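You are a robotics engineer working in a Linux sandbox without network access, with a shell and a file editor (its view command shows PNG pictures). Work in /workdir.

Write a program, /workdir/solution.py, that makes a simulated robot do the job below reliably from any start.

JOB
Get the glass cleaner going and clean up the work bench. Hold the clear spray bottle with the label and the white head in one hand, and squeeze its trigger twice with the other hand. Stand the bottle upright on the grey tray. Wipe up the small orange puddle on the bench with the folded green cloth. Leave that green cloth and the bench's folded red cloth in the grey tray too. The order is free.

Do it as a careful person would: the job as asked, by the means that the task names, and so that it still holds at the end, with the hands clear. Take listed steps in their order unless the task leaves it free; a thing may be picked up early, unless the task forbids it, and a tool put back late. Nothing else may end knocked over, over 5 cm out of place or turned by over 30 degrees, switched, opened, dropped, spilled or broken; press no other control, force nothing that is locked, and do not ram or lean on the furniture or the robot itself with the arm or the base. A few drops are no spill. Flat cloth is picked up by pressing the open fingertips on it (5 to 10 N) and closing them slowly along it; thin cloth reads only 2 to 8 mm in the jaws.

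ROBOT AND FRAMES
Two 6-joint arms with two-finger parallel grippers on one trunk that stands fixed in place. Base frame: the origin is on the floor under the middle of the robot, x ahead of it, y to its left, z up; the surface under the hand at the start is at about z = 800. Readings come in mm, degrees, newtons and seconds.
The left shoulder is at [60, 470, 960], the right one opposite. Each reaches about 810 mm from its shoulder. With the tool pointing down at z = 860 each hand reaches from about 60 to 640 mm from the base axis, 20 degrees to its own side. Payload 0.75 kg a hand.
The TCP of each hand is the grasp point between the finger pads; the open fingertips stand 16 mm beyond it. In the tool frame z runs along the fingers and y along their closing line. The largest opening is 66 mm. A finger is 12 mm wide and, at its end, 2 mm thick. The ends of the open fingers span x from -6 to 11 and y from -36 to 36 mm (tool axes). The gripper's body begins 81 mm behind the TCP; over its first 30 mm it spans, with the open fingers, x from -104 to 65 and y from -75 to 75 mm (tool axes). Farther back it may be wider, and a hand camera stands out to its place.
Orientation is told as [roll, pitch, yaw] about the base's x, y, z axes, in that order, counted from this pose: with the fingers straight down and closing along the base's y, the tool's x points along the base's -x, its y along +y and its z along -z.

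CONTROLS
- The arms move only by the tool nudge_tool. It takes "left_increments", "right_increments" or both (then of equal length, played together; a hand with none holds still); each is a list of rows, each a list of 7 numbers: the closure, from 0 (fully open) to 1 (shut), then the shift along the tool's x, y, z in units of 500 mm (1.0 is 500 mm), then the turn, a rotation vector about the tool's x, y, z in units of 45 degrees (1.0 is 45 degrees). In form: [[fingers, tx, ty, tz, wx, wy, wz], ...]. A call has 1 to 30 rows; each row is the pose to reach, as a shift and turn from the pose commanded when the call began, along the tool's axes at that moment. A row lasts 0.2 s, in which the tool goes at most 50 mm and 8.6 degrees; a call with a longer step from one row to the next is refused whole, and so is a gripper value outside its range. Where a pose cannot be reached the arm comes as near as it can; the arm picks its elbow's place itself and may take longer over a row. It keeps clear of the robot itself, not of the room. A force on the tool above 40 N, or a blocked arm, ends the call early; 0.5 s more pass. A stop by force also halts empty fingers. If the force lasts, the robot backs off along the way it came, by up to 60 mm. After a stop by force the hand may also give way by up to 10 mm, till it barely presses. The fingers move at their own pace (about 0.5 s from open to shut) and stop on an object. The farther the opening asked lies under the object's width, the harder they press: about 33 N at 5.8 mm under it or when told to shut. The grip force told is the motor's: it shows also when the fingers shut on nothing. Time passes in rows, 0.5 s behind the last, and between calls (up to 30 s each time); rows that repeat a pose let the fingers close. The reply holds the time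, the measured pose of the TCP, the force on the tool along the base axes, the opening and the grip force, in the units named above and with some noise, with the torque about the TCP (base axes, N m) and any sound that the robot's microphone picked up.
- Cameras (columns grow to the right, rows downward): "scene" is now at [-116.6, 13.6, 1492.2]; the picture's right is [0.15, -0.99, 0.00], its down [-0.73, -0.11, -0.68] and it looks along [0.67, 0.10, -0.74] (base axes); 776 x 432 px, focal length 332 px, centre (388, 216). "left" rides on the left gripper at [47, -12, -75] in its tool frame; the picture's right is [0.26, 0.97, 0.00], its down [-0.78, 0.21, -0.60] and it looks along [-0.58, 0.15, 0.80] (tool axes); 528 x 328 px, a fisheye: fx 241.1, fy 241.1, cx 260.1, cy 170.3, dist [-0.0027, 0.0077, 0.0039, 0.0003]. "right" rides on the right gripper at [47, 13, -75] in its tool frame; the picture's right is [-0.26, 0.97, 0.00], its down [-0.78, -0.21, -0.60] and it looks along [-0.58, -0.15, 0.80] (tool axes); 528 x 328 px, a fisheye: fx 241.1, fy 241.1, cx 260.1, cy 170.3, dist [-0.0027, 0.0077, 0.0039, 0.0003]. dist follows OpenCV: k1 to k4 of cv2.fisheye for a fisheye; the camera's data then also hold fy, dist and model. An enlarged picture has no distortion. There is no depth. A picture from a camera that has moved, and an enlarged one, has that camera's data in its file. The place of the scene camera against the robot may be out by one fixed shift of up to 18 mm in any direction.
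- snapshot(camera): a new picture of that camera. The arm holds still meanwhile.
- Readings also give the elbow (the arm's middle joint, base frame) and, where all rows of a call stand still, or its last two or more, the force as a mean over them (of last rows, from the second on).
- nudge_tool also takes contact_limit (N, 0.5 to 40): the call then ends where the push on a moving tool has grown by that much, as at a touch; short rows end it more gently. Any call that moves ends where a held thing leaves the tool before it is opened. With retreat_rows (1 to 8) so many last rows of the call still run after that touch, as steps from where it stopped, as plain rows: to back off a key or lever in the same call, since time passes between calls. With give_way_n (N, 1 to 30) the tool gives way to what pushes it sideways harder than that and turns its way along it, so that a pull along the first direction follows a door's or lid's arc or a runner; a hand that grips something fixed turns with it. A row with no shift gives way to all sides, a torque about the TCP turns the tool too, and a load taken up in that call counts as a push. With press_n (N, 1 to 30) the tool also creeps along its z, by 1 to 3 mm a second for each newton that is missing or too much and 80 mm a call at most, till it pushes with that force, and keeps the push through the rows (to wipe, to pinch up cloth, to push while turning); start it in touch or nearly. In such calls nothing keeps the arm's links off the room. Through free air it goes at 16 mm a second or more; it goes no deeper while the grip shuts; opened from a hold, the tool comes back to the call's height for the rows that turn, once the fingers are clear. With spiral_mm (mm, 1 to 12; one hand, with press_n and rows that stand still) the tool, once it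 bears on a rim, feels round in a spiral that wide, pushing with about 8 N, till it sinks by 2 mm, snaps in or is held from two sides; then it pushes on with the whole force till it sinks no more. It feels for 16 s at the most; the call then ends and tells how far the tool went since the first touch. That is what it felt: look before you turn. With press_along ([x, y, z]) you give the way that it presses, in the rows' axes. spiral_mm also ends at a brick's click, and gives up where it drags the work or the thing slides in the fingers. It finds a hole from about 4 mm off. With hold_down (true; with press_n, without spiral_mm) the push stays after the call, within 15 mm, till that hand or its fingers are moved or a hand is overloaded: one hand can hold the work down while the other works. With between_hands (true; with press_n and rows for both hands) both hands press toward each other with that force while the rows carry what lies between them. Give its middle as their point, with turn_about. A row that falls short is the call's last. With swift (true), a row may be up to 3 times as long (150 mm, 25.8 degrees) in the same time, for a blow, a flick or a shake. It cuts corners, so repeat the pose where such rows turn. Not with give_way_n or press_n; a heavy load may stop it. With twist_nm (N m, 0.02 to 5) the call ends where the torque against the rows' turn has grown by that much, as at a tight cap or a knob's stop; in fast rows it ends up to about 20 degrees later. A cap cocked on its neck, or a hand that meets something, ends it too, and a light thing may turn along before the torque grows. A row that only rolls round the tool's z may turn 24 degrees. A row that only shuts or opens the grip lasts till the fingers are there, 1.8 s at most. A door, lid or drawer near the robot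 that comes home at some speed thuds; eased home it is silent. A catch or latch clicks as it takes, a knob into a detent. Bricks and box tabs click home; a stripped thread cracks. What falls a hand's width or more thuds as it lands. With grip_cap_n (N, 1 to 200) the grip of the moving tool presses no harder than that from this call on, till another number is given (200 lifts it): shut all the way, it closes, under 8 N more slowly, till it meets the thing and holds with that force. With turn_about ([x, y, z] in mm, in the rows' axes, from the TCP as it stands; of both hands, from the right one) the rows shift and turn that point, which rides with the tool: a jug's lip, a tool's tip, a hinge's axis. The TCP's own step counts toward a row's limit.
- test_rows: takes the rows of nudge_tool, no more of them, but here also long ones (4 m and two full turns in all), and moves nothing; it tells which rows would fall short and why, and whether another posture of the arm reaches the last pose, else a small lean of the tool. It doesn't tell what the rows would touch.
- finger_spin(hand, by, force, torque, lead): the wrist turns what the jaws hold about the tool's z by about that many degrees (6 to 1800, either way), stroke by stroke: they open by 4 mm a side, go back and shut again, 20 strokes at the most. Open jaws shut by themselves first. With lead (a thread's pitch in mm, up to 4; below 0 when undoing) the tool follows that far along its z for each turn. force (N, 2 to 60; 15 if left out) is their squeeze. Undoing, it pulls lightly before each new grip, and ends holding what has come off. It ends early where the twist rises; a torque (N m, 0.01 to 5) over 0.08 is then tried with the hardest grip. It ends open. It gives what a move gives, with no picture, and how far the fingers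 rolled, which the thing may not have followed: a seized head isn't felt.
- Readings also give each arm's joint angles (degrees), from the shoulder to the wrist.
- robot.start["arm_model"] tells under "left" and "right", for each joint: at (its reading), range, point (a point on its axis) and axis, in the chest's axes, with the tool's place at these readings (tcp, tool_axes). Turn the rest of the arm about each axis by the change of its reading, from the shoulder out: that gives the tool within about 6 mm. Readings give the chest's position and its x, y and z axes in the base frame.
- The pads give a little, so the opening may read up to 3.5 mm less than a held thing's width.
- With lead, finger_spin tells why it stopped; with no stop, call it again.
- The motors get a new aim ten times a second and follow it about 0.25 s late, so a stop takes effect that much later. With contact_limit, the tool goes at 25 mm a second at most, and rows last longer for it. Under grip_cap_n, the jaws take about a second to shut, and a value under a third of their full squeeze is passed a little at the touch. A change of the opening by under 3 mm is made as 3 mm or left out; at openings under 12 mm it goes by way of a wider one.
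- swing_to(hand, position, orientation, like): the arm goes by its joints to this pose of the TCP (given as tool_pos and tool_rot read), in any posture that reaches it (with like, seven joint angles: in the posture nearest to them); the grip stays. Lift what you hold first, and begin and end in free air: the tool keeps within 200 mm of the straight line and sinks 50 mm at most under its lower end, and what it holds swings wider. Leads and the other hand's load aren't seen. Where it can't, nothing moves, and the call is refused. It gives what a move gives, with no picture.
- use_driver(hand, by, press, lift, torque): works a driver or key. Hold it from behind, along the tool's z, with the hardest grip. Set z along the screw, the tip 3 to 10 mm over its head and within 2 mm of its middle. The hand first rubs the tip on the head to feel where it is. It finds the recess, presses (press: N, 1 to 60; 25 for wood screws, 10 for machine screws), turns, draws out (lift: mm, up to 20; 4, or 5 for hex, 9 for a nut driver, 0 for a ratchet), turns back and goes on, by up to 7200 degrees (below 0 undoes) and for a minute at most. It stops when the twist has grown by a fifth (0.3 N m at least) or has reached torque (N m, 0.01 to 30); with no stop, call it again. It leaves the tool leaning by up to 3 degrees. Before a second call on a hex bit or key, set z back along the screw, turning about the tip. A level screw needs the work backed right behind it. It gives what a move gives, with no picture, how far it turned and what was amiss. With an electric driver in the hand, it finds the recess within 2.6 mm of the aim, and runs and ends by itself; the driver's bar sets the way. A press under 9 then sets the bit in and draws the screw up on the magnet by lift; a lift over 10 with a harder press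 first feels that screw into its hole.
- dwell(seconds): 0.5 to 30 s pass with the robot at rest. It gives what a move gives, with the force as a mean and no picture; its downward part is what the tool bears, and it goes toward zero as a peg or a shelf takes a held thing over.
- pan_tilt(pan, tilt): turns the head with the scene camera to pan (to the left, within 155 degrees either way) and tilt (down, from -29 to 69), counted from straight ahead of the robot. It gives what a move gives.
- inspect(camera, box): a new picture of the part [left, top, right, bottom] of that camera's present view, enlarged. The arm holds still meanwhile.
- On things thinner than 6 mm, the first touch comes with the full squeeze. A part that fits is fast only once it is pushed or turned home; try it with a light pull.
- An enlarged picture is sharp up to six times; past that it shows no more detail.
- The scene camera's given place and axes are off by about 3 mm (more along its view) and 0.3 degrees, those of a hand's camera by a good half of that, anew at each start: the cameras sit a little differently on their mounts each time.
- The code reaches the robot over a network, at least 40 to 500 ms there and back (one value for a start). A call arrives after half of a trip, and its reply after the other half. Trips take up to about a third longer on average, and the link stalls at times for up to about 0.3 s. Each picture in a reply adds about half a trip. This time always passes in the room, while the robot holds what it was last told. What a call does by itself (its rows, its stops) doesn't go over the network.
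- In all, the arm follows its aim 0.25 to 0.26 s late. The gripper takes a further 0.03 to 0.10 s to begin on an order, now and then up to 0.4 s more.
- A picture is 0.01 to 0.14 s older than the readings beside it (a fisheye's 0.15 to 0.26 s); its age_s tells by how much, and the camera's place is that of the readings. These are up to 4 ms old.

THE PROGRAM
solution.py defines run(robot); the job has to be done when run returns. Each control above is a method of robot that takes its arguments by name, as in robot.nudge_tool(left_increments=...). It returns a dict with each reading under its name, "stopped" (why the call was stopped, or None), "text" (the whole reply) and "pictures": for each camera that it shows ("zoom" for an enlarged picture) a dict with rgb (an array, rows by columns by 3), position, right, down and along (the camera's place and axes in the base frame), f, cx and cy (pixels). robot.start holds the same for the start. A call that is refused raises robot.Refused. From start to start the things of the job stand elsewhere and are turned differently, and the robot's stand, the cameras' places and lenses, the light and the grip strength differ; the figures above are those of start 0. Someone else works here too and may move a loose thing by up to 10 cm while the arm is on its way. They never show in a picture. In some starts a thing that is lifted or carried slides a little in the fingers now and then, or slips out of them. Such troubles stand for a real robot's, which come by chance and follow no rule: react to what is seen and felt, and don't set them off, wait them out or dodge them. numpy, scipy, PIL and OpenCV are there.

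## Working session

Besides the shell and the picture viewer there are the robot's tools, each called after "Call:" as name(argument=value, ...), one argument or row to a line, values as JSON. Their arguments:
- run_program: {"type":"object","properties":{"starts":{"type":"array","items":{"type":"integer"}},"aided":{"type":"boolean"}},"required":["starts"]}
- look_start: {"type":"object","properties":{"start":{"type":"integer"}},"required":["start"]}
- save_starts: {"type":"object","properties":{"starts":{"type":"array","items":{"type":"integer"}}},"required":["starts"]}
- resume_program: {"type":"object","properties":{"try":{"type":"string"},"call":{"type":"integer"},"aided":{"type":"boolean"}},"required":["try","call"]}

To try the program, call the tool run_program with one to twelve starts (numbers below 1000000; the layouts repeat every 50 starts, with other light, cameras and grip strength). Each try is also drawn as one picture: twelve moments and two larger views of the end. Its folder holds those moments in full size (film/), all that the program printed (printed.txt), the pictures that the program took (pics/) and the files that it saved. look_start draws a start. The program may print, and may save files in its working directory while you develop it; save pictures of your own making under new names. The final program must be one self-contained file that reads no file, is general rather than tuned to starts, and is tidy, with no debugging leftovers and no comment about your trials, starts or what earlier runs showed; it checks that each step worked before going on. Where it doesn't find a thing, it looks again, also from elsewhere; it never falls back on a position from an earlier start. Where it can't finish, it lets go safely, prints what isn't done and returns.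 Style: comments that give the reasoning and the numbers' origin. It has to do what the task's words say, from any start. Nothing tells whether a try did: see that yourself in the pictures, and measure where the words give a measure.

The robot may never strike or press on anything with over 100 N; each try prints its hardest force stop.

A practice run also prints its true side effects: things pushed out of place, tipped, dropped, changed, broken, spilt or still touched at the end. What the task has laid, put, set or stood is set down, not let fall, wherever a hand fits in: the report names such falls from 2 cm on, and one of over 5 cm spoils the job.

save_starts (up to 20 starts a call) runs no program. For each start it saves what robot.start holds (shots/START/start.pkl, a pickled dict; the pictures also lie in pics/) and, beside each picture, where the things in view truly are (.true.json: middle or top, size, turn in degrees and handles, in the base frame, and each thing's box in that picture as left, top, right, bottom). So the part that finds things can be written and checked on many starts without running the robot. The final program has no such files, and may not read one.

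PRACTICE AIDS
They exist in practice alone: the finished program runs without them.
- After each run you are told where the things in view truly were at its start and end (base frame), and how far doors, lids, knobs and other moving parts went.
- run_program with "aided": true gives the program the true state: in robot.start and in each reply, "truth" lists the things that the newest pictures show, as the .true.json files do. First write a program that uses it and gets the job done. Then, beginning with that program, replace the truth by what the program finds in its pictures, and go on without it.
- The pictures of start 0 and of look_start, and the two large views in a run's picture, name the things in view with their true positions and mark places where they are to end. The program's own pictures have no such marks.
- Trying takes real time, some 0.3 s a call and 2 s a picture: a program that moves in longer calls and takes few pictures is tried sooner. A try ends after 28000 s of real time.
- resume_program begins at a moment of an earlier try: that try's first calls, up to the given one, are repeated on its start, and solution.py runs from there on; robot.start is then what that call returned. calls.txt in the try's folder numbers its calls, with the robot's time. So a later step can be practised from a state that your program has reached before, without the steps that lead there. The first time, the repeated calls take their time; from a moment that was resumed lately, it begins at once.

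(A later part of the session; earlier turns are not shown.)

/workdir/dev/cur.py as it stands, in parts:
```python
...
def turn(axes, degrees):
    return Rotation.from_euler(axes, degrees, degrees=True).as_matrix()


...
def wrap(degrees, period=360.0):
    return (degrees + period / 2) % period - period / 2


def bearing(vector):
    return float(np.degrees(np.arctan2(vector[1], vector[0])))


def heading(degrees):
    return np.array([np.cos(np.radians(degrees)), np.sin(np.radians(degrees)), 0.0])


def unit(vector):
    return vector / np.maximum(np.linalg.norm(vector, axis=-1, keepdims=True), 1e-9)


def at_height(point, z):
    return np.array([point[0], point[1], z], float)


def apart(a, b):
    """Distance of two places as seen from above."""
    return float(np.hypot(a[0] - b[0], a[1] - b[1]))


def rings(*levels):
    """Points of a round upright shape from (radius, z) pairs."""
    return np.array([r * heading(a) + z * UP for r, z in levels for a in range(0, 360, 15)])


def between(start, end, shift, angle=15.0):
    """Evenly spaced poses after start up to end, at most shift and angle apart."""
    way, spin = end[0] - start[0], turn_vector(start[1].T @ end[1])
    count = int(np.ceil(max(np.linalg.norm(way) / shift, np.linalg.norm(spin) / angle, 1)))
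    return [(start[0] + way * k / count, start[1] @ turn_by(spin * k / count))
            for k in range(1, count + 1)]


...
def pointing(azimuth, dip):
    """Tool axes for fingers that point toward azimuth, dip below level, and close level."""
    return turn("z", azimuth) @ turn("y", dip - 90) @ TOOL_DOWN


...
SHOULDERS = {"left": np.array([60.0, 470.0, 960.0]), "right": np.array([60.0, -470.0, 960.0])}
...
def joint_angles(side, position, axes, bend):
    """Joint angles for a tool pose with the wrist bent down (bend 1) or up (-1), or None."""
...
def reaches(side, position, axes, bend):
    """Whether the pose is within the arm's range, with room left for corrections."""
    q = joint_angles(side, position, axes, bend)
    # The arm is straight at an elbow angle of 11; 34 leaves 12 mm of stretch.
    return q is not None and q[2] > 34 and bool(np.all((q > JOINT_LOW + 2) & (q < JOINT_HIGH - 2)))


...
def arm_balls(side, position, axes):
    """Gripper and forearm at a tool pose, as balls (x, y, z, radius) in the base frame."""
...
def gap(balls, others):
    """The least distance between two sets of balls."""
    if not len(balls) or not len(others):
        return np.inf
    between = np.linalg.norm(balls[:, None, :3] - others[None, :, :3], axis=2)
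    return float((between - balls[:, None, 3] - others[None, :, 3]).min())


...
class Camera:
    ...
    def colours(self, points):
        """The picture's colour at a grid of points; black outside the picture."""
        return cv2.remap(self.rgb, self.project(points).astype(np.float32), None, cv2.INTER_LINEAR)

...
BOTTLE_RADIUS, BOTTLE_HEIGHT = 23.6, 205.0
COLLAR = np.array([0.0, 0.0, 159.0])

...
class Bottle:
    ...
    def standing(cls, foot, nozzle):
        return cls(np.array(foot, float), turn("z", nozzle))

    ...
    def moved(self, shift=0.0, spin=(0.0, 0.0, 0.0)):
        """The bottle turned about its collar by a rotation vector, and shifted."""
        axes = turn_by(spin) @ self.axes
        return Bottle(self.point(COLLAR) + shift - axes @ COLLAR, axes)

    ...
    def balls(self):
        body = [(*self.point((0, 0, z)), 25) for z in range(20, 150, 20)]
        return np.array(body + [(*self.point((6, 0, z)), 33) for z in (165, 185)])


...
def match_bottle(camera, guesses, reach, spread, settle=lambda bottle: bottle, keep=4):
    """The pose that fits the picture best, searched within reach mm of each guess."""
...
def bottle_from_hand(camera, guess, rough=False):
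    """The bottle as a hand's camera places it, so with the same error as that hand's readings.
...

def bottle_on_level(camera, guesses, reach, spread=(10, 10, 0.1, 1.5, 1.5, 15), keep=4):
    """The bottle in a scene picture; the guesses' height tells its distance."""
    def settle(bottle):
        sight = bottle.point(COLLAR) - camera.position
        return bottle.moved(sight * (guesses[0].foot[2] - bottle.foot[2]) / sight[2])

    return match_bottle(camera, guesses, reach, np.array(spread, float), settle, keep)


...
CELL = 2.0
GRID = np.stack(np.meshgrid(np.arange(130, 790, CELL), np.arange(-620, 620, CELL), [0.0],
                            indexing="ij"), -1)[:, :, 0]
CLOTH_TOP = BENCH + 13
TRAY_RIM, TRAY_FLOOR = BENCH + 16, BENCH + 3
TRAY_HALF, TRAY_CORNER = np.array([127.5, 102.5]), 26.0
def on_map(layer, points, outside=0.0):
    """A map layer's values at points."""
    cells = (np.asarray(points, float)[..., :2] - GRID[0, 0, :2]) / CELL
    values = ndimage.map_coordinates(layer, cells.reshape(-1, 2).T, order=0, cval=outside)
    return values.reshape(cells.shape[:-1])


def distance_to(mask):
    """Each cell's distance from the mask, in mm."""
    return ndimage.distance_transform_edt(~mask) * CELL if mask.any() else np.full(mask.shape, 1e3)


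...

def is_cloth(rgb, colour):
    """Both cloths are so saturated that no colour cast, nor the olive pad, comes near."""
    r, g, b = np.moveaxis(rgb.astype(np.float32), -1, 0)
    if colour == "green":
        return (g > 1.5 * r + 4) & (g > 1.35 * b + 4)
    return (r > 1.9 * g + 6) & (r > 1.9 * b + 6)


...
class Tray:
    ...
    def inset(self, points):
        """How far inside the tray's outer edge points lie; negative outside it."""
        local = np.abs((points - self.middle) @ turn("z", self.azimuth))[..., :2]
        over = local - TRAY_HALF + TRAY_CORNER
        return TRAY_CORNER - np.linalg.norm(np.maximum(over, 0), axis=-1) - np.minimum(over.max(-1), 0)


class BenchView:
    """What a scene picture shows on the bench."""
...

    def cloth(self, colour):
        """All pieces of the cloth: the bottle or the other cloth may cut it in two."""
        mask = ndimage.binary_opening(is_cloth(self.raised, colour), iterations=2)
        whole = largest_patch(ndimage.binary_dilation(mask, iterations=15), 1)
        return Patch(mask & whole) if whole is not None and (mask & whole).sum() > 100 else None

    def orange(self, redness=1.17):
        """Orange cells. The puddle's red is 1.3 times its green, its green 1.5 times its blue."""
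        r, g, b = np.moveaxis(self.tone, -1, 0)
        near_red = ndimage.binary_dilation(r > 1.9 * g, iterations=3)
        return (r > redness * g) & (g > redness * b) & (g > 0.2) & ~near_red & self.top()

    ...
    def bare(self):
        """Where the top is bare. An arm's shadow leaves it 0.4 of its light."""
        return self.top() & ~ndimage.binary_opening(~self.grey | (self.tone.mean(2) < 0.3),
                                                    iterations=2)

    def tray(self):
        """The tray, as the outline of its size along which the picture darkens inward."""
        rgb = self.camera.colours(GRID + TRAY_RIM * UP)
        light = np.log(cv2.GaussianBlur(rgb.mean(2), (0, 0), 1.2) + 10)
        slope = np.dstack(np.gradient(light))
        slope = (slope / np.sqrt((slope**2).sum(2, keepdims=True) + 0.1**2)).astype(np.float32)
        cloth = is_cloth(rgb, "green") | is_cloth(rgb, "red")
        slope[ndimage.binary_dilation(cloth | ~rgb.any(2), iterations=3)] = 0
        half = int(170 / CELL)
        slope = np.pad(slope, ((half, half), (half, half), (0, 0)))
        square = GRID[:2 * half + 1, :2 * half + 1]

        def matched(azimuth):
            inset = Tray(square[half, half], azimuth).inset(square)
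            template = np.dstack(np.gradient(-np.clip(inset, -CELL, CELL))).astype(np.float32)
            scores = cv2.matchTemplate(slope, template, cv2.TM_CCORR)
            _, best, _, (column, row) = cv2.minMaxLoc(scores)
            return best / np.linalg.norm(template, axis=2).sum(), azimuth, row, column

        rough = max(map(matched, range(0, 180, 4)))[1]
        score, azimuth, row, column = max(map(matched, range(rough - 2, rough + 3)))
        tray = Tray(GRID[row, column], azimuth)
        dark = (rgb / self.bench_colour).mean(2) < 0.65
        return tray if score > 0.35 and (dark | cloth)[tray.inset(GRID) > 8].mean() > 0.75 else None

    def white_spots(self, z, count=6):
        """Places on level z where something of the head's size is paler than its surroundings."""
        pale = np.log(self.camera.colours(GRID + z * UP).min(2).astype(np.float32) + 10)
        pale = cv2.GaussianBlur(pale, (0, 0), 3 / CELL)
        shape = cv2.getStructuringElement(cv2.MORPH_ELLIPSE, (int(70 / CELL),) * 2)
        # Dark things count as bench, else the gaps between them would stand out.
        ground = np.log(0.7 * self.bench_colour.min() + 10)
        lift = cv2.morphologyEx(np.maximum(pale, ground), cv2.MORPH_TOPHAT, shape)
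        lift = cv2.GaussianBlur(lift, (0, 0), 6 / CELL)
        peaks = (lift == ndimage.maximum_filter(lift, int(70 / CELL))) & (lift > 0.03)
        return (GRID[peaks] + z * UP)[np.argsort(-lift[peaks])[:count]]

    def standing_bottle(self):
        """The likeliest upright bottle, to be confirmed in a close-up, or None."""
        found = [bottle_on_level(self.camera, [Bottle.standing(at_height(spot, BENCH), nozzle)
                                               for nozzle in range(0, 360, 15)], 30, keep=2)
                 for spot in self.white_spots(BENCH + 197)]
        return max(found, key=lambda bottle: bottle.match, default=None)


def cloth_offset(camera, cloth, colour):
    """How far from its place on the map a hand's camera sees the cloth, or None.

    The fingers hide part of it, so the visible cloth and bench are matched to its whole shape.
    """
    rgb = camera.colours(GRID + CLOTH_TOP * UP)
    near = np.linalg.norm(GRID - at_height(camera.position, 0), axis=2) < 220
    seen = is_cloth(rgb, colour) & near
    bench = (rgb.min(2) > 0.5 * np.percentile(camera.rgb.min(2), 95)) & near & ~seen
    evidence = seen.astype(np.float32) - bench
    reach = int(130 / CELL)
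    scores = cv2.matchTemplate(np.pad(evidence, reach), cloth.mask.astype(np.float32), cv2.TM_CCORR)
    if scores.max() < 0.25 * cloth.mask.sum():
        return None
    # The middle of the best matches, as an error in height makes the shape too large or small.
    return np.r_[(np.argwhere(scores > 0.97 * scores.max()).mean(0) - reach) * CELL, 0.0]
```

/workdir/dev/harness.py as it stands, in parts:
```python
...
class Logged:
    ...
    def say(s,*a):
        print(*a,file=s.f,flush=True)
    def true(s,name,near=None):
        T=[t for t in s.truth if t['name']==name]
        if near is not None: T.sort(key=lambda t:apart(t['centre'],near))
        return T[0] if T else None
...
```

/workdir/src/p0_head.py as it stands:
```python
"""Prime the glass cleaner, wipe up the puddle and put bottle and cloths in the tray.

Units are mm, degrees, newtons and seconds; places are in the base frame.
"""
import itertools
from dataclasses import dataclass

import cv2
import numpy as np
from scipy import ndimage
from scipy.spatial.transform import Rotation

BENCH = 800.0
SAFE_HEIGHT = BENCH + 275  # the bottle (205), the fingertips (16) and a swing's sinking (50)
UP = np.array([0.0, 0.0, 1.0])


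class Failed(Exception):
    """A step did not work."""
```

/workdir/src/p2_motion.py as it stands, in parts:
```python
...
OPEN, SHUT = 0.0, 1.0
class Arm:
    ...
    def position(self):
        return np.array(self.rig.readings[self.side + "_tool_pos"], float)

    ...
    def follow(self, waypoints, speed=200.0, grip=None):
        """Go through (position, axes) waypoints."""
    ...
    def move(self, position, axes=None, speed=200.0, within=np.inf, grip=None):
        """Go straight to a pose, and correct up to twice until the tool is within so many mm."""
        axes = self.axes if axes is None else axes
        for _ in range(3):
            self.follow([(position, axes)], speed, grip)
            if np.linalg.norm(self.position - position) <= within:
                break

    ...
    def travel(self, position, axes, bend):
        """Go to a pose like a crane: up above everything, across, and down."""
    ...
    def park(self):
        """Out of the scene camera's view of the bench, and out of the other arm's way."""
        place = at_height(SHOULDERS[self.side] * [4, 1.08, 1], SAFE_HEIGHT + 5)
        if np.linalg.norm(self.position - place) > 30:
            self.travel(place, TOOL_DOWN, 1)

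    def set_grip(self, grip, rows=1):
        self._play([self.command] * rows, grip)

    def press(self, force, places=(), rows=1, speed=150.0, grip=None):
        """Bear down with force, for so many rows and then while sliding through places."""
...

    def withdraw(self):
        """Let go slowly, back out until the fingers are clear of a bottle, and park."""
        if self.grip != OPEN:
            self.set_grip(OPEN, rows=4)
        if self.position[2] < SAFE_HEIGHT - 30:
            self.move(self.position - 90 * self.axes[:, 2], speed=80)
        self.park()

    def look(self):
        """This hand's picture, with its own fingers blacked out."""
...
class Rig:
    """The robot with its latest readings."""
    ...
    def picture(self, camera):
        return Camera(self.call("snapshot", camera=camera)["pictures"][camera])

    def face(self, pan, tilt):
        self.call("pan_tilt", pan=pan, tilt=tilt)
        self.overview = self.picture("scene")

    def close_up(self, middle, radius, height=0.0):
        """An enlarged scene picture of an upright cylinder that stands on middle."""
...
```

View /workdir/tmp/a.png

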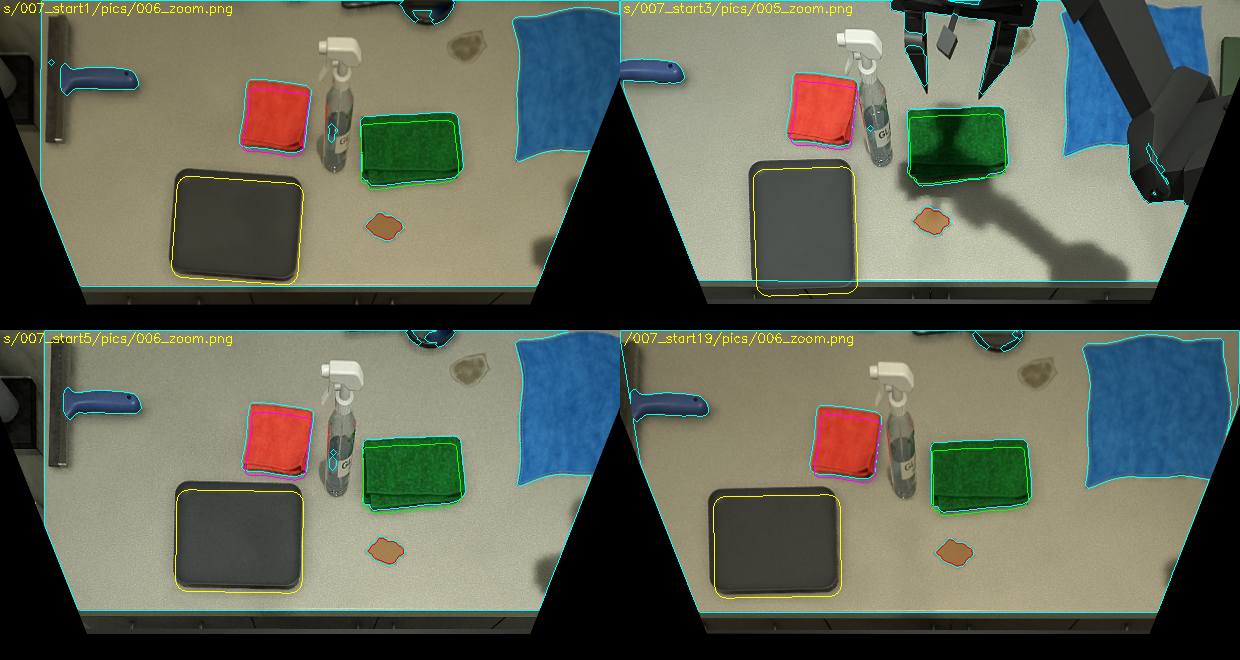

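```bash
cd /workdir && python3 - <<'E'
p='src/p5_bench.py';s=open(p).read()
s=s.replace('CLOTH_TOP = BENCH + 13','CLOTH_LEVEL = BENCH + 9  # half a folded cloth\'s thickness').replace('CLOTH_TOP','CLOTH_LEVEL')
s=s.replace('TRAY_RIM, TRAY_FLOOR = BENCH + 16, BENCH + 3','TRAY_RIM, TRAY_FLOOR = BENCH + 16, BENCH + 4')
s=s.replace('''def is_cloth(''','''def edge_balls(mask, z=CLOTH_LEVEL):
    """A mask's outline as a string of balls."""
    lines = cv2.findContours(mask.astype(np.uint8), cv2.RETR_LIST, cv2.CHAIN_APPROX_NONE)[0]
    return np.array([(*GRID[row, column, :2], z, 4.0)
                     for line in lines for column, row in line[::5, 0]]).reshape(-1, 4)


def is_cloth(''')
s=s.replace('''        self.raised = camera.colours(GRID + CLOTH_LEVEL * UP)
''','')
s=s.replace('''    def cloth(self, colour):
''','''    def cloth(self, colour, z=CLOTH_LEVEL):
''').replace('''        mask = ndimage.binary_opening(is_cloth(self.raised, colour), iterations=2)
''','''        mask = is_cloth(self.camera.colours(GRID + z * UP), colour)
        mask = ndimage.binary_opening(mask, iterations=2)
''')
s=s.replace('''    def tray(self):
        """The tray, as the outline of its size along which the picture darkens inward."""
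''','''    def tray(self, known=None):
        """The tray, as the outline of its size along which the picture darkens inward.

        An arm may hide it, so a known place holds unless another fits clearly better.
        """
''')
a=s.index('        slope = np.pad(slope, ((half');b=s.index('    def white_spots')
s=s[:a]+'''        padded = np.pad(slope, ((half, half), (half, half), (0, 0)))
        square = GRID[:2 * half + 1, :2 * half + 1]

        def edge(tray, cells):
            normals = np.dstack(np.gradient(-np.clip(tray.inset(cells), -CELL, CELL)))
            return (normals / np.linalg.norm(normals, axis=2).sum()).astype(np.float32)

        def matched(azimuth):
            template = edge(Tray(square[half, half], azimuth), square)
            scores = cv2.matchTemplate(padded, template, cv2.TM_CCORR)
            _, best, _, (column, row) = cv2.minMaxLoc(scores)
            return best, azimuth, row, column

        rough = max(map(matched, range(0, 180, 4)))[1]
        score, azimuth, row, column = max(map(matched, range(rough - 2, rough + 3)))
        tray = Tray(GRID[row, column], azimuth)
        needed = 0.35 if known is None else max(0.22, 1.5 * (edge(known, GRID) * slope).sum())
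        dark = (rgb / self.bench_colour).mean(2) < 0.65
        return tray if score > needed and (dark | cloth)[tray.inset(GRID) > 8].mean() > 0.75 else known

'''+s[b:]
s=s.replace('''    def orange(''','''    def has_moved(self, cloth, colour):
        """Whether the cloth shows beside its old place, or the bright bench within it."""
        now = self.cloth(colour)
        beside = False if now is None else now.mask & (distance_to(cloth.mask) > 8)
        within = self.grey & (self.tone.mean(2) > 0.75) & (distance_to(~cloth.mask) > 8)
        return np.sum(beside | within) * CELL**2 > 500

    def orange(''')
open(p,'w').write(s)

p='src/p4_bottle.py';s=open(p).read()
a=s.index('def bottle_on_level')
s=s[:a]+'''def bottle_from_afar(camera, guesses, reach, known=UP, lean=1.5, keep=4):
    """The bottle in a scene picture. That hardly tells its distance, so its place along the
    direction known is taken from the guesses. lean: by how much it may lean sideways."""
    def settle(bottle):
        sight = bottle.point(COLLAR) - camera.position
        return bottle.moved(sight * ((guesses[0].point(WAIST) - bottle.point(WAIST)) @ known) / (sight @ known))

    spread = np.r_[10.1 - 10 * np.abs(known), lean, 1.5, 15]
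    return match_bottle(camera, guesses, reach, spread, settle, keep)

'''
s=s.replace('COLLAR = np.array([0.0, 0.0, 159.0])','''COLLAR = 159.0 * UP
WAIST = 68.0 * UP  # the middle of the label, about where the weight is
SURE = 0.5  # the true bottle shows 0.6 to 0.8 of its outline, chance matches 0.4 at most''')
open(p,'w').write(s)
s=open('src/p5_bench.py').read().replace('bottle_on_level(self.camera, [Bottle.standing(at_height(spot, BENCH), nozzle)\n','bottle_from_afar(self.camera, [Bottle.standing(at_height(spot, BENCH), nozzle)\n ');open('src/p5_bench.py','w').write(s.rstrip()+'\n\n')
E
cat > src/p6_plan.py <<'E'

# ------------------------------------------------------------------ planning

# Distances to keep from things. Guided by its camera, a hand is within 10 mm of its aim.
AMPLE, TIGHT = 22.0, 6.0
NO_BALLS = np.zeros((0, 4))


def roomiest(options, what):
    """Of (room, option) pairs, the first option with ample room, or else the roomiest."""
    most, best = TIGHT, None
    for room, option in options:
        if room >= AMPLE:
            return option
        if room > most:
            most, best = room, option
    if best is None:
        raise Failed(f"there is no room or reach to {what}")
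    return best


def shifted(balls, shift):
    return balls + np.r_[shift, 0.0]


def tips_at(place, z, axes):
    """The tool pose with the fingertips, 16 mm beyond the TCP, over place at height z."""
    return at_height(place, z) - 16 * axes[:, 2], axes


class Space:
    """The room that an arm, with a load of balls in its tool frame, has among obstacles."""

    def __init__(self, side, bend, obstacles, load=NO_BALLS):
        self.side, self.bend, self.obstacles, self.load = side, bend, obstacles, load

    def _gaps(self, poses):
        """The gaps along straight lines through poses; [-inf] if the arm cannot follow them."""
        if not all(reaches(self.side, *pose, self.bend) for pose in poses):
            return [-np.inf]
        steps = poses[:1]
        for pose in poses[1:]:
            steps += between(steps[-1], pose, 25.0)
        angles = [joint_angles(self.side, *step, self.bend) for step in steps]
        # Where the wrist is nearly straight, the forearm would have to whip round.
        if any(q is None or abs(q[4]) < 14 or abs(q[3]) > 140 for q in angles):
            return [-np.inf]
        return [gap(np.r_[arm_balls(self.side, position, axes),
                          np.c_[position + self.load[:, :3] @ axes.T, self.load[:, 3]]],
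                    self.obstacles) for position, axes in steps]

    def room(self, *poses):
        return min(self._gaps(list(poses)))

    def routes(self, start, ends):
        """(room, waypoints) for the ways from start to each of ends, straight or by a detour."""
        for end in ends:
            most = self.room(end)
            if most <= TIGHT:
                continue
            steps = between(start, end, 25.0)
            sideways = np.cross(unit(end[0] - start[0]), UP)
            halfway, axes = steps[(len(steps) - 1) // 2]
            for detour in (0, 60, -60, 130, -130):
                waypoints = [(halfway + detour * sideways, axes), end]
                # The start is as tight as it is: the first steps need only lead out of it.
                gaps = np.array(self._gaps(between(start, waypoints[0], 25.0)[:1] + waypoints))
                gaps[:3] += np.clip(AMPLE - gaps[0], 0, AMPLE)
                yield min(gaps.min(), most), waypoints
                if gaps.min() >= most - 1:
                    break


def plan_pinch(side, place, closing, obstacles):
    """Tool axes to pinch at place: steep, and closing as near to the azimuth closing as can be."""
    radial = bearing(place - SHOULDERS[side])
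    wanted = radial + wrap(closing + 90 - radial, 180)
    choices = sorted(itertools.product(range(-90, 91, 10), range(90, 44, -5)),
                     key=lambda choice: 0.8 * abs(choice[0]) - choice[1])
    space = Space(side, 1, obstacles)
    return roomiest(((space.room(tips_at(place, BENCH - 10, axes), tips_at(place, CLOTH_CARRY, axes)), axes)
                     for axes in (pointing(wanted + off, dip) for off, dip in choices)),
                    "pinch the cloth")


def standing_places(tray, cloths, shoulder):
    """Places for the bottle on the tray's bare floor: roomy ones first, then near ones."""
    cells = GRID[::3, ::3].reshape(-1, 3)
    # The floor is flat from 12 mm inside the tray's edge.
    room = np.minimum(tray.inset(cells) - 12, on_map(distance_to(cloths), cells)) - BOTTLE_RADIUS
    cost = np.linalg.norm(cells - at_height(shoulder, 0), axis=1) - 10 * np.minimum(room, 16)
    return cells[room > 3][np.argsort(cost[room > 3])]


def laying_places(tray, shape, long_side, other, bottle_place):
    """(place, turn) pairs, best first, for a cloth whose points lie at shape from the pinch.

    It should lie square in the tray and inside the rim, leave the bottle's place free, and
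    cover little of the other cloth. The margins allow for its landing 15 mm off.
    """
    cost = (np.clip(26 - tray.inset(GRID), 0, None) / 20)**2 + 0.12 * other
    cost += (np.clip(70 - np.linalg.norm(GRID - at_height(bottle_place, 0), axis=2), 0, None) / 18)**2
    cells = GRID[::3, ::3][tray.inset(GRID[::3, ::3]) > 55]
    options = []
    for angle in wrap(tray.azimuth - long_side + np.arange(0, 360, 90)):
        costs = on_map(cost, cells[:, None] + shape @ turn("z", angle).T, 100.0).mean(1)
        options += [(c + abs(angle) / 9000, cell, angle) for c, cell in zip(costs, cells)]
    return [option[1:] for option in sorted(options, key=lambda option: option[0])[:400]]

E
cat > src/p7_cloth.py <<'E'

# ---------------------------------------------------------- handling a cloth

# A fold of all four layers reads 12 to 16 mm in the green cloth and 9 mm in the red one.
# Lifted by fewer layers, a cloth falls open.
FULL_PINCH = {"green": 11.5, "red": 7.5}
ONE_LAYER = 1.5


class ClothHand:
    """A hand that takes up a cloth. offset leads from the map to that hand's readings."""

    def __init__(self, bench, arm, colour):
        self.bench, self.arm, self.colour = bench, arm, colour
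        self.cloth = bench.cloths[colour]
        self.offset = np.zeros(3)
        self.edge = NO_BALLS

    def _above(self, height, closing):
        place = self.cloth.middle + self.offset
        obstacles = shifted(self.bench.tall_things(), self.offset)
        return tips_at(place, height, plan_pinch(self.arm.side, place, closing, obstacles))

    def _space(self, obstacles):
        return Space(self.arm.side, 1, shifted(obstacles, self.offset), self.edge)

    def _level(self, place):
        """The present tool pose, shifted over a place on the map."""
        axes = self.arm.axes
        return at_height(tips_at(place + self.offset, 0, axes)[0], self.arm.position[2]), axes

    def _check_held(self):
        if self.arm.width < ONE_LAYER:
            raise Failed(f"the {self.colour} cloth is not in the fingers")

    def pinch(self, closing):
        """Come down on the cloth's middle and pinch up a fold, closing along that azimuth."""
        arm = self.arm
        arm.travel(*self._above(CLOTH_CARRY + 10, closing), 1)
        for height in (BENCH + 75, BENCH + 45):
            if self.bench.glance().has_moved(self.cloth, self.colour):
                raise Failed(f"the {self.colour} cloth has been moved")
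            self.offset = cloth_offset(arm.look(), self.cloth, self.colour)
            arm.move(*self._above(height, closing), speed=120)
        # Each new pinch presses harder, to get down to the lowest layer.
        for force in (8, 10, 13, 16):
            arm.touch_down(force)
            arm.press(force, rows=5, grip=SHUT)
            if arm.width >= FULL_PINCH[self.colour] or force == 16:
                break
            arm.press(4, rows=3, grip=OPEN)
        self._check_held()
        self.edge = edge_balls(self.cloth.mask)[::2]
        self.edge[:, :3] = (self.edge[:, :3] + self.offset - arm.position) @ arm.axes
        self.edge[:, 1] *= 1 - 30 / np.ptp(self.edge[:, 1])  # the fold takes up 30 mm

    def _drag(self, poses, force=5):
        self.arm.press(force, [position for position, _ in poses])
        self._check_held()

    def _drag_to(self, places, what, keep_off=NO_BALLS):
        """Slide the cloth to the first of places that is free and clear of keep_off."""
        space, beside = self._space(self.bench.all_things(self.cloth)), self._space(keep_off)
        ends = (pose for pose in map(self._level, places) if beside.room(pose) > TIGHT)
        self._drag(roomiest(space.routes(self.arm.pose, ends), what))

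    def wipe(self):
        """Rub across the puddle until the scene camera sees none of it."""
        bench, middle = self.bench, self.bench.puddle.middle
        sight = np.linspace(at_height(middle, BENCH), bench.rig.overview.position, 25)
        around = sorted(middle + rings((150, 0), (180, 0)),
                        key=lambda place: apart(place, SHOULDERS[self.arm.side]) + 2 * apart(place, middle))
        for _ in range(3):
            bench.glance()
            self._drag_to([middle, *(middle + rings((15, 0), (30, 0))[::2])], "get to the puddle")
            # A star of strokes through the middle, each as long as there is room for.
            space = self._space(bench.all_things(self.cloth))
            star = [next((pose for pose in (self._level(middle + reach * heading(azimuth))
                                            for reach in (65, 50, 35, 20))
                          if space.room(self.arm.pose, pose) > 15), self.arm.pose)
                    for azimuth in (90, 270, 45, 225, 0, 180, 315, 135, 270)]
            self._drag(2 * star, force=8)
            self._drag_to(around, "uncover the puddle", np.c_[sight, np.full(25, 45.0)])
            if not bench.puddle_shows():
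                return
        raise Failed("some of the puddle is left")

    def slide_toward(self, other):
        """Slide the cloth to where the other arm can take it from straight above, or nearly."""
        cells = GRID[::10, ::10].reshape(-1, 3)
        here, shoulder = self.arm.position - self.offset, SHOULDERS[other.side]
        # With the tool pointing down an arm reaches 560 mm; the gripper is 85 mm wide a side.
        tall = self.bench.tall_things()
        places = sorted((cell for cell in cells if apart(cell, shoulder) < 700
                         and gap(np.array([[*cell[:2], BENCH + 120, 85.0]]), tall) > 40),
                        key=lambda cell: max(apart(cell, shoulder), 560) + 0.1 * apart(cell, here))
        self._drag_to(places, f"pass the {self.colour} cloth on")

    def _route_to_tray(self, pinched):
        """Waypoints to above the best place in the tray; pinched: the tool's axes at the pinch."""
        bench = self.bench
        shape = (self.cloth.points - self.cloth.middle)[::13]
        across = shape @ pinched[:, 1]
        shape -= np.outer(across, pinched[:, 1]) * 20 / np.ptp(across)  # some of the fold stays
        places = laying_places(bench.tray, shape, self.cloth.long_side,
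                               bench.cloth_cells(but=self.colour), bench.bottle_place())
        # The slant of the pinch keeps the cloth level; a steeper tool is the second choice.
        azimuth, dip = bearing(pinched[:, 1]) - 90, np.degrees(np.arcsin(np.clip(-pinched[2, 2], -1, 1)))
        ends = (tips_at(place + self.offset, CLOTH_CARRY + self.offset[2], pointing(azimuth + angle, steeper))
                for place, angle in places for steeper in (*np.arange(dip, 85, 10), 90))
        return roomiest(self._space(bench.tall_things()).routes(self.arm.pose, ends),
                        f"carry the {self.colour} cloth to the tray")

    def lay_in_tray(self):
        arm, (start, pinched) = self.arm, self.arm.pose
        self.offset[2] = start[2] - tips_at(start, CLOTH_LEVEL, pinched)[0][2]
        self.bench.glance()
        arm.move(start + (CLOTH_CARRY - CLOTH_LEVEL) * UP, speed=150)
        try:
            for _ in range(3):
                self._check_held()
                tray = self.bench.tray
                route = self._route_to_tray(pinched)
                arm.follow(route, speed=180)
                self.bench.glance()
                if self.bench.tray is tray:
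                    break
            arm.move(route[-1][0] - 60 * UP, route[-1][1], speed=120)
        finally:
            if arm.width >= ONE_LAYER:
                arm.touch_down(3)

E
cat > src/p8_hold.py <<'E'

# ------------------------------------------------------- handling the bottle

# The hand camera hangs under the fingers: a dip of 20 degrees keeps it 30 mm above the foot,
# and the bracket over the fingers 14 mm from the head.
HOLD_DIP = 20.0
# Between the back of the collar and the tip of the trigger, 49 mm apart, in the bottle's frame.
TRIGGER = np.array([10.8, 0.0, 162.5])
SQUEEZE_DIP = 15.0


def inward(arm):
    """The sign of the azimuths that lead from this arm toward the other one."""
    return 1 if arm.side == "right" else -1


def aimed_at(bottle, point, axes, distance):
    """The tool pose so far short of a point of the bottle, with axes given in its frame."""
    axes = bottle.axes @ axes
    return bottle.point(point) - distance * axes[:, 2], axes


def close_in(arm, bottle, point, axes, distances):
    """Bring the TCP to a point of the bottle in stages, guided by the hand's camera.

    The hand is at the first of the distances. Returns the bottle as the hand last saw it.
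    """
    # From behind or in front, the bottle's turn hardly shows; then the one given is kept.
    nozzle = bottle.nozzle if abs(axes[1, 2]) < 0.7 else None
    for stage, distance in enumerate(distances):
        for attempt in range(3):
            if stage or attempt:
                arm.move(*aimed_at(bottle, point, axes, distance), speed=60, within=3.5)
            camera = arm.look()
            seen = bottle_from_hand(camera, bottle, rough=distance > 90)
            if seen.match < SURE + 0.1 and distance > 30:
                seen = max(seen, bottle_from_hand(camera, seen, rough=True), key=lambda b: b.match)
            if seen.match < SURE - 0.05:
                raise Failed(f"the {arm.side} hand does not see the bottle")
            bottle = seen if nozzle is None else Bottle(seen.foot, seen.axes @ turn("z", nozzle - seen.nozzle))
            # The open fingers pass the bottle with 8 mm to spare on each side.
            miss = (bottle.point(point) - arm.position) @ arm.axes - [0, 0, distance]
            if distance > 50 or np.abs(miss).max() < 5:
                break
    return bottle


def squeeze(arm, bottle):
    """Pinch collar and trigger together once. Returns whether the pump was worked."""
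    start, sounds = arm.position, len(arm.rig.sounds)
    # The trigger gives 13 mm; the hand goes with it by half of that, so the collar stays put.
    arm.move(start - 6.5 * bottle.axes[:, 0], speed=10, grip=SHUT)
    arm.set_grip(SHUT)
    worked = arm.width > 15 and any("click" in sound for sound in arm.rig.sounds[sounds:])
    arm.move(start, speed=15, grip=OPEN)
    return worked


class BottleHand:
    """A hand that takes the bottle. Its readings carry on from where the bottle was last seen."""

    def __init__(self, bench, arm):
        self.bench, self.arm = bench, arm
        self.seen, self.seen_at = bench.bottle, arm.pose

    @property
    def holds(self):
        return self.arm.grip == SHUT and 33 < self.arm.width < 50  # the 47 mm body gives a little

    @property
    def bottle(self):
        axes = self.arm.axes @ self.seen_at[1].T @ self.seen.axes
        waist = self.seen.point(WAIST) + self.arm.position - self.seen_at[0]
        return Bottle(waist - axes @ WAIST, axes)

    def _pose_for(self, bottle):
        return (self.seen_at[0] + bottle.point(WAIST) - self.seen.point(WAIST),
                bottle.axes @ self.seen.axes.T @ self.seen_at[1])

    def _sight(self, ground=None):
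        """Find the held bottle in the scene picture, standing on the level ground or in the air.

        Its weight bends the arm down by up to 25 mm and 9 degrees more than the readings tell,
        and it may slide in the fingers; neither changes its distance ahead by much.
        """
        if not self.holds:
            raise Failed("the bottle is not in the fingers")
        guess = self.bottle
        if ground is not None:
            guess = guess.moved((ground - guess.foot[2]) * UP)
        camera = self.bench.rig.close_up(guess.foot - 20 * UP, 70, BOTTLE_HEIGHT + 20)
        guesses = [guess.moved(spin=(lean, 0, yaw)) for lean in (0, -4, 4, -8, 8, -12, 12) for yaw in (0, -12, 12)]
        seen = bottle_from_afar(camera, guesses, 50, heading(0) if ground is None else UP, lean=5.0)
        self.seen, self.seen_at = seen if seen.match > SURE else guess, self.arm.pose

    def _carry(self, goals, what):
        """Carry the bottle to the first of the poses in goals that it can get to."""
        arm, load = self.arm, self.bottle.balls()
        load[:, :3] = (load[:, :3] - self.bottle.point(WAIST)) @ arm.axes
        cloths = shifted(self.bench.cloth_heaps(), arm.position - self.bottle.point(WAIST))
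        routes = Space(arm.side, arm.bend, cloths, load).routes(arm.pose, map(self._pose_for, goals))
        route = roomiest(((room + AMPLE - TIGHT, waypoints) for room, waypoints in routes), what)
        arm.follow(route, speed=90)
        self._hover()

    def _hover(self):
        """Get the bottle upright and to its carrying height."""
        for _ in range(3):
            self._sight()
            bottle = self.bottle
            if abs(bottle.foot[2] - BOTTLE_CARRY) < 9 and bottle.tilt < 5:
                break
            upright = Bottle.standing(at_height(bottle.point(WAIST), BOTTLE_CARRY), bottle.nozzle)
            self.arm.move(*self._pose_for(upright), speed=60, within=4)

    def take(self, azimuth):
        """Grip the standing bottle by its waist, the fingers pointing toward azimuth, and lift it."""
        arm, bottle = self.arm, self.seen
        axes = pointing(azimuth - bottle.nozzle, HOLD_DIP)
        point = WAIST + 4 * axes[:, 2]  # well between the pads
        arm.travel(*aimed_at(bottle, point, axes, 130), -1)
        self.bench.glance()
        if self.bench.bottle is not bottle:
            raise Failed("the bottle has been moved")
        close_in(arm, bottle, point, axes, (130, 75, 42, 0))
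        arm.set_grip(SHUT, rows=4)
        self.seen_at = arm.pose
        self._sight(bottle.foot[2])
        arm.move(arm.position + (BOTTLE_CARRY - bottle.foot[2]) * UP, speed=60)
        self._hover()

    def present(self, other):
        """Hold the bottle so that the other hand gets at the trigger from the robot's side.

        With the nozzle 65 degrees from straight ahead both wrists are at ease, and the spray
        goes over the bench, away from the robot. Returns that hand's axes in the bottle's frame.
        """
        axes = pointing(-90 * inward(self.arm), SQUEEZE_DIP)
        space = Space(other.side, -1, NO_BALLS)
        goals = (Bottle.standing(at_height(place, BOTTLE_CARRY), nozzle * inward(self.arm))
                 for place in np.linspace(self.bottle.foot, BETWEEN_ARMS, 8) for nozzle in (65, 75, 55))
        self._carry((goal for goal in goals
                     if space.room(*(aimed_at(goal, TRIGGER, axes, d) for d in (130, -50))) > 0),
                    "bring both hands to the bottle")
        return axes

    def _goals(self, places):
        """The bottle over each of places, turned so that the hand points nearly along the arm."""
        lead = self.bottle.nozzle - bearing(self.arm.axes[:, 2])
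        for place, bent in itertools.product(places, (25, 15, 40)):
            azimuth = bearing(place - SHOULDERS[self.arm.side]) + bent * inward(self.arm)
            yield Bottle.standing(at_height(place, BOTTLE_CARRY), azimuth + lead)

    def _lower(self, ground):
        arm = self.arm
        arm.move(arm.position - max(self.bottle.foot[2] - ground - 10, 3) * UP, speed=50)
        arm.touch_down(4)
        self._sight(ground)

    def stand_in_tray(self):
        """Stand the bottle on the tray's bare floor; it stays in the hand."""
        bench, shoulder = self.bench, SHOULDERS[self.arm.side]
        for _ in range(4):
            bench.glance()
            tray = bench.tray
            places = standing_places(tray, bench.cloth_cells(), shoulder)
            self._carry(self._goals(places), "stand the bottle in the tray")
            bench.glance()
            if bench.tray is tray and min(apart(self.bottle.foot, place) for place in places) < 4:
                self._lower(TRAY_FLOOR)
                if min(apart(self.bottle.foot, place) for place in places) < 5 and self.bottle.tilt < 7:
                    return
                self.arm.move(self.arm.position + 30 * UP, speed=60)
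        raise Failed("the bottle does not stand well in the tray")

    def stand_on_bench(self, near, turned=None):
        """Stand the bottle on the bare bench near a place, if so told with its nozzle turned."""
        places = self.bench.free_places(near)
        goals = self._goals(places) if turned is None else (
            Bottle.standing(at_height(place, BOTTLE_CARRY), self.bottle.nozzle + share * turned)
            for share in (1.0, 0.75, 0.5) for place in places[:10])
        self._carry(goals, "stand the bottle on the bench")
        self._lower(BENCH)

E
cat > src/p9_job.py <<'E'

# ------------------------------------------------------------------- the job

class Bench:
    """What is known of the things on the bench."""

    def __init__(self, rig):
        self.rig = rig
        self.view = self.tray = self.bottle = self.puddle = None
        self.cloths = {"green": None, "red": None}
        self.wiped = False

    def _wide_view(self):
        return BenchView(self.rig.close_up(np.array([560.0, 0.0, BENCH]), 440))

    def _find_bottle(self):
        rough = self.view.standing_bottle()
        if rough is None:
            return None
        in_tray = self.tray is not None and self.tray.inset(rough.foot) > 0
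        foot = at_height(rough.foot, TRAY_FLOOR if in_tray else BENCH)
        camera = self.rig.close_up(foot, 70, BOTTLE_HEIGHT)
        seen = bottle_from_afar(camera, [Bottle.standing(foot, a) for a in range(0, 360, 15)], 25)
        return Bottle.standing(seen.foot, seen.nozzle) if seen.match > SURE else None

    def survey(self):
        """Find everything anew; if something is missing, with the head turned other ways."""
        for pan, tilt in ((0, 50), (25, 42), (-25, 58)):
            self.rig.face(pan, tilt)
            self.view = view = self._wide_view()
            self.tray = view.tray()
            self.cloths = {colour: view.cloth(colour) for colour in self.cloths}
            self.bottle = self._find_bottle()
            puddle = view.puddle()
            # A puddle stays where it was first seen, also when the cloth comes to cover it.
            self.puddle, self.wiped = self.puddle or puddle, self.wiped and puddle is None
            if all((self.tray, self.bottle, self.puddle, *self.cloths.values())):
                break

    def glance(self):
        """Look past the arms, and note if the tray or the bottle is now clearly elsewhere."""
        view = self._wide_view()
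        self.tray = view.tray(self.tray)
        if self.bottle is not None:
            guesses = [self.bottle.moved(spin=(0, 0, angle)) for angle in range(-45, 46, 15)]
            seen = bottle_from_afar(view.camera, guesses, 120)
            if seen.match > SURE and apart(seen.foot, self.bottle.foot) > 15:
                self.bottle = Bottle.standing(seen.foot, seen.nozzle)
        return view

    def puddle_shows(self):
        """Whether a close-up shows even a faint tint where the puddle was."""
        view = BenchView(self.rig.close_up(at_height(self.puddle.middle, BENCH), 90))
        return (view.orange(1.07) & (distance_to(self.puddle.mask) < 40)).sum() * CELL**2 > 30

    def cloth_cells(self, but=None):
        masks = [cloth.mask for colour, cloth in self.cloths.items() if cloth and colour != but]
        return np.any([np.zeros(GRID.shape[:2], bool), *masks], axis=0)

    def cloth_heaps(self):
        """The cloths in the tray, which stand up to the height of the carried bottle's foot."""
        in_tray = self.tray is not None and self.tray.inset(GRID) > -20
        return edge_balls(self.cloth_cells() & in_tray, BENCH + 40)

    def tall_things(self):
        return NO_BALLS if self.bottle is None else self.bottle.balls()

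    def _taken(self):
        return ~self.view.bare() | (self.tray is not None and self.tray.inset(GRID) > 0)

    def all_things(self, cloth):
        """All that this cloth must not be slid into, the bench's edge included."""
        own = cloth.mask | (self.puddle is not None and self.puddle.mask)
        return np.r_[edge_balls(self._taken() & (distance_to(own) > 20)), self.tall_things()]

    def free_places(self, near):
        """Bare places on the bench with room for the bottle, the nearest first."""
        cells = GRID[::8, ::8][distance_to(self._taken())[::8, ::8] > BOTTLE_RADIUS + 20]
        return sorted(cells, key=lambda cell: apart(cell, near))[:150]

    def bottle_in_tray(self):
        return bool(self.bottle and self.tray and self.tray.inset(self.bottle.foot) > BOTTLE_RADIUS + 5)

    def bottle_place(self):
        """Where the bottle stands in the tray, or the corner that its hand reaches best."""
        if self.bottle_in_tray():
            return self.bottle.foot
        side = "left" if self.bottle and self.bottle.nozzle < 0 else "right"
        signs = np.array(list(itertools.product((-1, 1), (-1, 1))))
        corners = self.tray.middle + (signs * (TRAY_HALF - 48)) @ turn("z", self.tray.azimuth)[:, :2].T
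        return min(corners, key=lambda corner: apart(corner, SHOULDERS[side]))

    def cloth_in_tray(self, colour):
        """A laid cloth's edges stand some 25 mm high; a corner may stick out over the rim."""
        cloth = self.view.cloth(colour, BENCH + 25)
        return bool(cloth and self.tray and np.mean(self.tray.inset(cloth.points) > 0) > 0.9)


class Job:
    """The steps of the job. Each begins with both arms parked and the bench just surveyed."""

    def __init__(self, robot):
        self.rig = Rig(robot)
        self.bench = Bench(self.rig)
        self.squeezes = 0

    def _arms_by_distance(self, place):
        return sorted((self.rig.left, self.rig.right), key=lambda arm: apart(place, SHOULDERS[arm.side]))

    def _other(self, arm):
        return self.rig.left if arm is self.rig.right else self.rig.right

    @staticmethod
    def _need(**things):
        for name, thing in things.items():
            if thing is None:
                raise Failed(f"the {name} was not found")

    def wipe(self):
        bench, cloth = self.bench, self.bench.cloths["green"]
        self._need(puddle=bench.puddle, cloth=cloth)
        arm, other = self._arms_by_distance(bench.puddle.middle + 0.5 * (cloth.middle - bench.puddle.middle))
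        hand = ClothHand(bench, arm, "green")
        hand.pinch(cloth.long_side)  # gathered along its length it covers a near square
        hand.wipe()
        bench.wiped = True
        if bench.tray and self._arms_by_distance(bench.tray.middle)[0] is other:
            hand.slide_toward(other)

    def tidy_cloth(self, colour):
        bench, cloth = self.bench, self.bench.cloths[colour]
        self._need(tray=bench.tray, cloth=cloth)
        arm, other = self._arms_by_distance(bench.tray.middle)
        closing = cloth.long_side + 90  # a fold along its length keeps it from drooping
        try:
            plan_pinch(arm.side, cloth.middle + 20 * unit(cloth.middle - at_height(SHOULDERS[arm.side], 0)),
                       closing, bench.tall_things())
        except Failed:
            hand = ClothHand(bench, other, colour)
            hand.pinch(closing)
            hand.slide_toward(arm)
            return
        hand = ClothHand(bench, arm, colour)
        hand.pinch(closing)
        hand.lay_in_tray()

    def _grips(self, arm, azimuths):
        """Those of the azimuths along which this arm can take the bottle."""
        bottle, space = self.bench.bottle, Space(arm.side, -1, self.bench.cloth_heaps())
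        return [azimuth for azimuth in azimuths
                if space.room(*(aimed_at(bottle, WAIST, pointing(azimuth - bottle.nozzle, HOLD_DIP), d)
                                for d in (130, -25))) > 0]

    def _prime(self, hand):
        other = self._other(hand.arm)
        axes = hand.present(other)
        try:
            other.travel(*aimed_at(hand.bottle, TRIGGER, axes, 110), -1)
            seen = close_in(other, hand.bottle, TRIGGER, axes, (110, 62, 32))
            while self.squeezes < 2:
                seen = close_in(other, seen, TRIGGER, axes, (0,))
                if not hand.holds or not squeeze(other, seen):
                    raise Failed("the trigger did not click")
                self.squeezes += 1
        finally:
            other.withdraw()

    def tidy_bottle(self):
        bench, bottle = self.bench, self.bench.bottle
        self._need(bottle=bottle, tray=bench.tray)
        arm = self.rig.right if bottle.nozzle >= 0 else self.rig.left
        grips = self._grips(arm, bottle.nozzle + inward(arm) * np.array([5, -5, 15, -15, 25]))
        if not grips:
            raise Failed("the bottle cannot be taken from behind")
        hand = BottleHand(bench, arm)
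        try:
            hand.take(grips[0])
            bench.bottle = None
            if self.squeezes < 2:
                self._prime(hand)
            hand.stand_in_tray()
        except Failed:
            if hand.holds:
                hand.stand_on_bench(BETWEEN_ARMS)
            raise

    def open_steps(self):
        """What is still to do, in the order to do it: the bottle goes last, so that no cloth
        has to be laid beside it."""
        bench = self.bench
        steps = [("wiping up the puddle", bench.wiped, self.wipe),
                 ("laying the green cloth in the tray", bench.cloth_in_tray("green"),
                  lambda: self.tidy_cloth("green")),
                 ("laying the red cloth in the tray", bench.cloth_in_tray("red"),
                  lambda: self.tidy_cloth("red")),
                 ("squeezing the trigger twice", self.squeezes == 2, self.tidy_bottle),
                 ("standing the bottle in the tray", bench.bottle_in_tray(), self.tidy_bottle)]
        return {name: step for name, done, step in steps if not done}

    def clear_and_survey(self):
        for arm in (self.rig.left, self.rig.right):
            arm.withdraw()
        self.bench.survey()


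def run(robot):
    job = Job(robot)
    attempts = Counter()
    for arm in (job.rig.left, job.rig.right):
        arm.park()
    job.bench.survey()
    while steps := job.open_steps():
        # Three attempts in a row; then the other steps, which may make room, and three more.
        name = min(steps, key=lambda step: attempts[step] // 3)
        if attempts[name] >= 6:
            break
        attempts[name] += 1
        try:
            steps[name]()
        except Failed as failure:
            print(f"{name}: {failure}")
        job.clear_and_survey()
    print("Not done: " + ", ".join(steps) if steps else "All done.")
E
python3 - <<'E'
p='/workdir/src/p0_head.py';s=open(p).read()
s=s.replace('from dataclasses','from collections import Counter\nfrom dataclasses')
s=s.replace('UP = np','''CLOTH_CARRY = BENCH + 120  # fingertips' height: a cloth hangs 90 mm below them, the rim is 16
BOTTLE_CARRY = BENCH + 36  # its foot's height: over the rim, and no long fall if it slips
BETWEEN_ARMS = np.array([430.0, 0.0, BENCH])  # both hands reach here with ease
UP = np''')
open(p,'w').write(s)
p='/workdir/src/p2_motion.py';s=open(p).read()
s=s.replace('''    def withdraw(''','''    def touch_down(self, force):
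        """Sink until the tool, or what it holds, rests on something with that force."""
        for call in range(7):
            height = self.position[2]
            self.press(force, rows=5)
            # The first call may be used up by the joints' friction alone.
            if call and height - self.position[2] < 2.5:
                return
        raise Failed(f"the {self.side} hand met nothing below it")

    def withdraw(''')
open(p,'w').write(s)
p='/workdir/src/p5_bench.py';s=open(p).read()
s=s.replace('''sees the cloth, or None.''','sees the cloth.').replace('''    if scores.max() < 0.25 * cloth.mask.sum():
        return None''','''    if scores.max() < 0.25 * cloth.mask.sum():
        raise Failed(f"the hand does not see the {colour} cloth")''')
open(p,'w').write(s)
E
cat > dev/trace.py <<'E'

# ---- tracing (dev only)
_L=None;_fits=[]
def _wrapf(name,fmt):
    f=globals()[name]
    def g(*a,**k):
        t=_time.time();r=f(*a,**k);_L.say(f'    {name} {fmt(r,a,k)} ({_time.time()-t:.1f}s)');return r
    globals()[name]=g
def _tb():
    x=_L.true('labelled spray bottle');y=_L.true('labelled spray trigger')
    return f" TRUE {x['centre']} {x['yaw']+180} t{x['tilt']} {y and y['now']}" if x else ''
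def _fb(r,a,k):
    _fits.append((len(_L.log),dict(a[0].__dict__,rgb=cv2.imencode('.png',a[0].rgb)[1]),[g.__dict__ for g in (a[1] if isinstance(a[1],list) else [a[1]])],a[2:],k,r.__dict__))
    return f'{r.foot} {r.nozzle:.0f} t{r.tilt:.1f} m{r.match:.2f}'+_tb()
def _wrapm(cls,name):
    f=getattr(cls,name)
    def g(*a,**k):
        _L.say(f'> {cls.__name__}.{name}',*[x for x in a[1:] if isinstance(x,(str,int,float))])
        try: return f(*a,**k)
        except Failed as e: _L.say(f'! {name}: {e}');raise
    setattr(cls,name,g)
_wrapf('bottle_from_hand',_fb);_wrapf('cloth_offset',lambda r,a,k:r);_wrapf('squeeze',lambda r,a,k:r)
_afar=bottle_from_afar
def bottle_from_afar(*a,**k):
    r=_afar(*a,**k)
    if k.get('keep')!=2: _L.say('    afar',_fb(r,a,k))
    return r
for _c in (Job,ClothHand,BottleHand):
    for _n in list(vars(_c)):
        if callable(vars(_c)[_n]) and not _n.startswith('_') and _n!='open_steps': _wrapm(_c,_n)
_sv=Bench.survey
def _survey(b):
    _sv(b);_L.say('  SURVEY tray',b.tray and (b.tray.middle[:2],b.tray.azimuth),'bottle',b.bottle and (b.bottle.foot,round(b.bottle.nozzle)),*[(c,p and (p.middle[:2],p.area,round(p.long_side),b.tray and round(float(np.mean(b.tray.inset(b.view.cloth(c,BENCH+25).points)>0)),2))) for c,p in b.cloths.items()],'wiped',b.wiped)
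Bench.survey=_survey
_gl=Bench.glance
def _glance(b):
    t=b.tray;v=_gl(b)
    if b.tray is not t: _L.say('  TRAY MOVED',b.tray,_L.true('tray'))
    return v
Bench.glance=_glance
_run=run
def run(robot):
    global _L
    _L=Logged(robot)
    try: _run(_L)
    finally: _pickle.dump(_fits,open('fits.pkl','wb'));print('real',round(_time.time()-_L.t0))
E
cat > dev/only_bottle.py <<'E'
_os=Job.open_steps
Job.open_steps=lambda s:{k:v for k,v in _os(s).items() if 'cloth' not in k and 'puddle' not in k}
E
cat > build.sh <<'E'
#!/bin/sh
# ./build.sh            -> clean solution.py ; ./build.sh trace [extra.py] -> with logging
cd /workdir; cat src/p[0-9]*.py > dev/cur.py
if [ "$1" = trace ]; then cat dev/cur.py dev/harness.py dev/trace.py $2 > solution.py; else cp dev/cur.py solution.py; fi
python3 -c "import runpy;runpy.run_path('/workdir/solution.py')"; wc -l dev/cur.py
E
chmod +x build.sh; ./build.sh trace; python3 --version
```

```text
1536 dev/cur.py
Python 3.13.15
```

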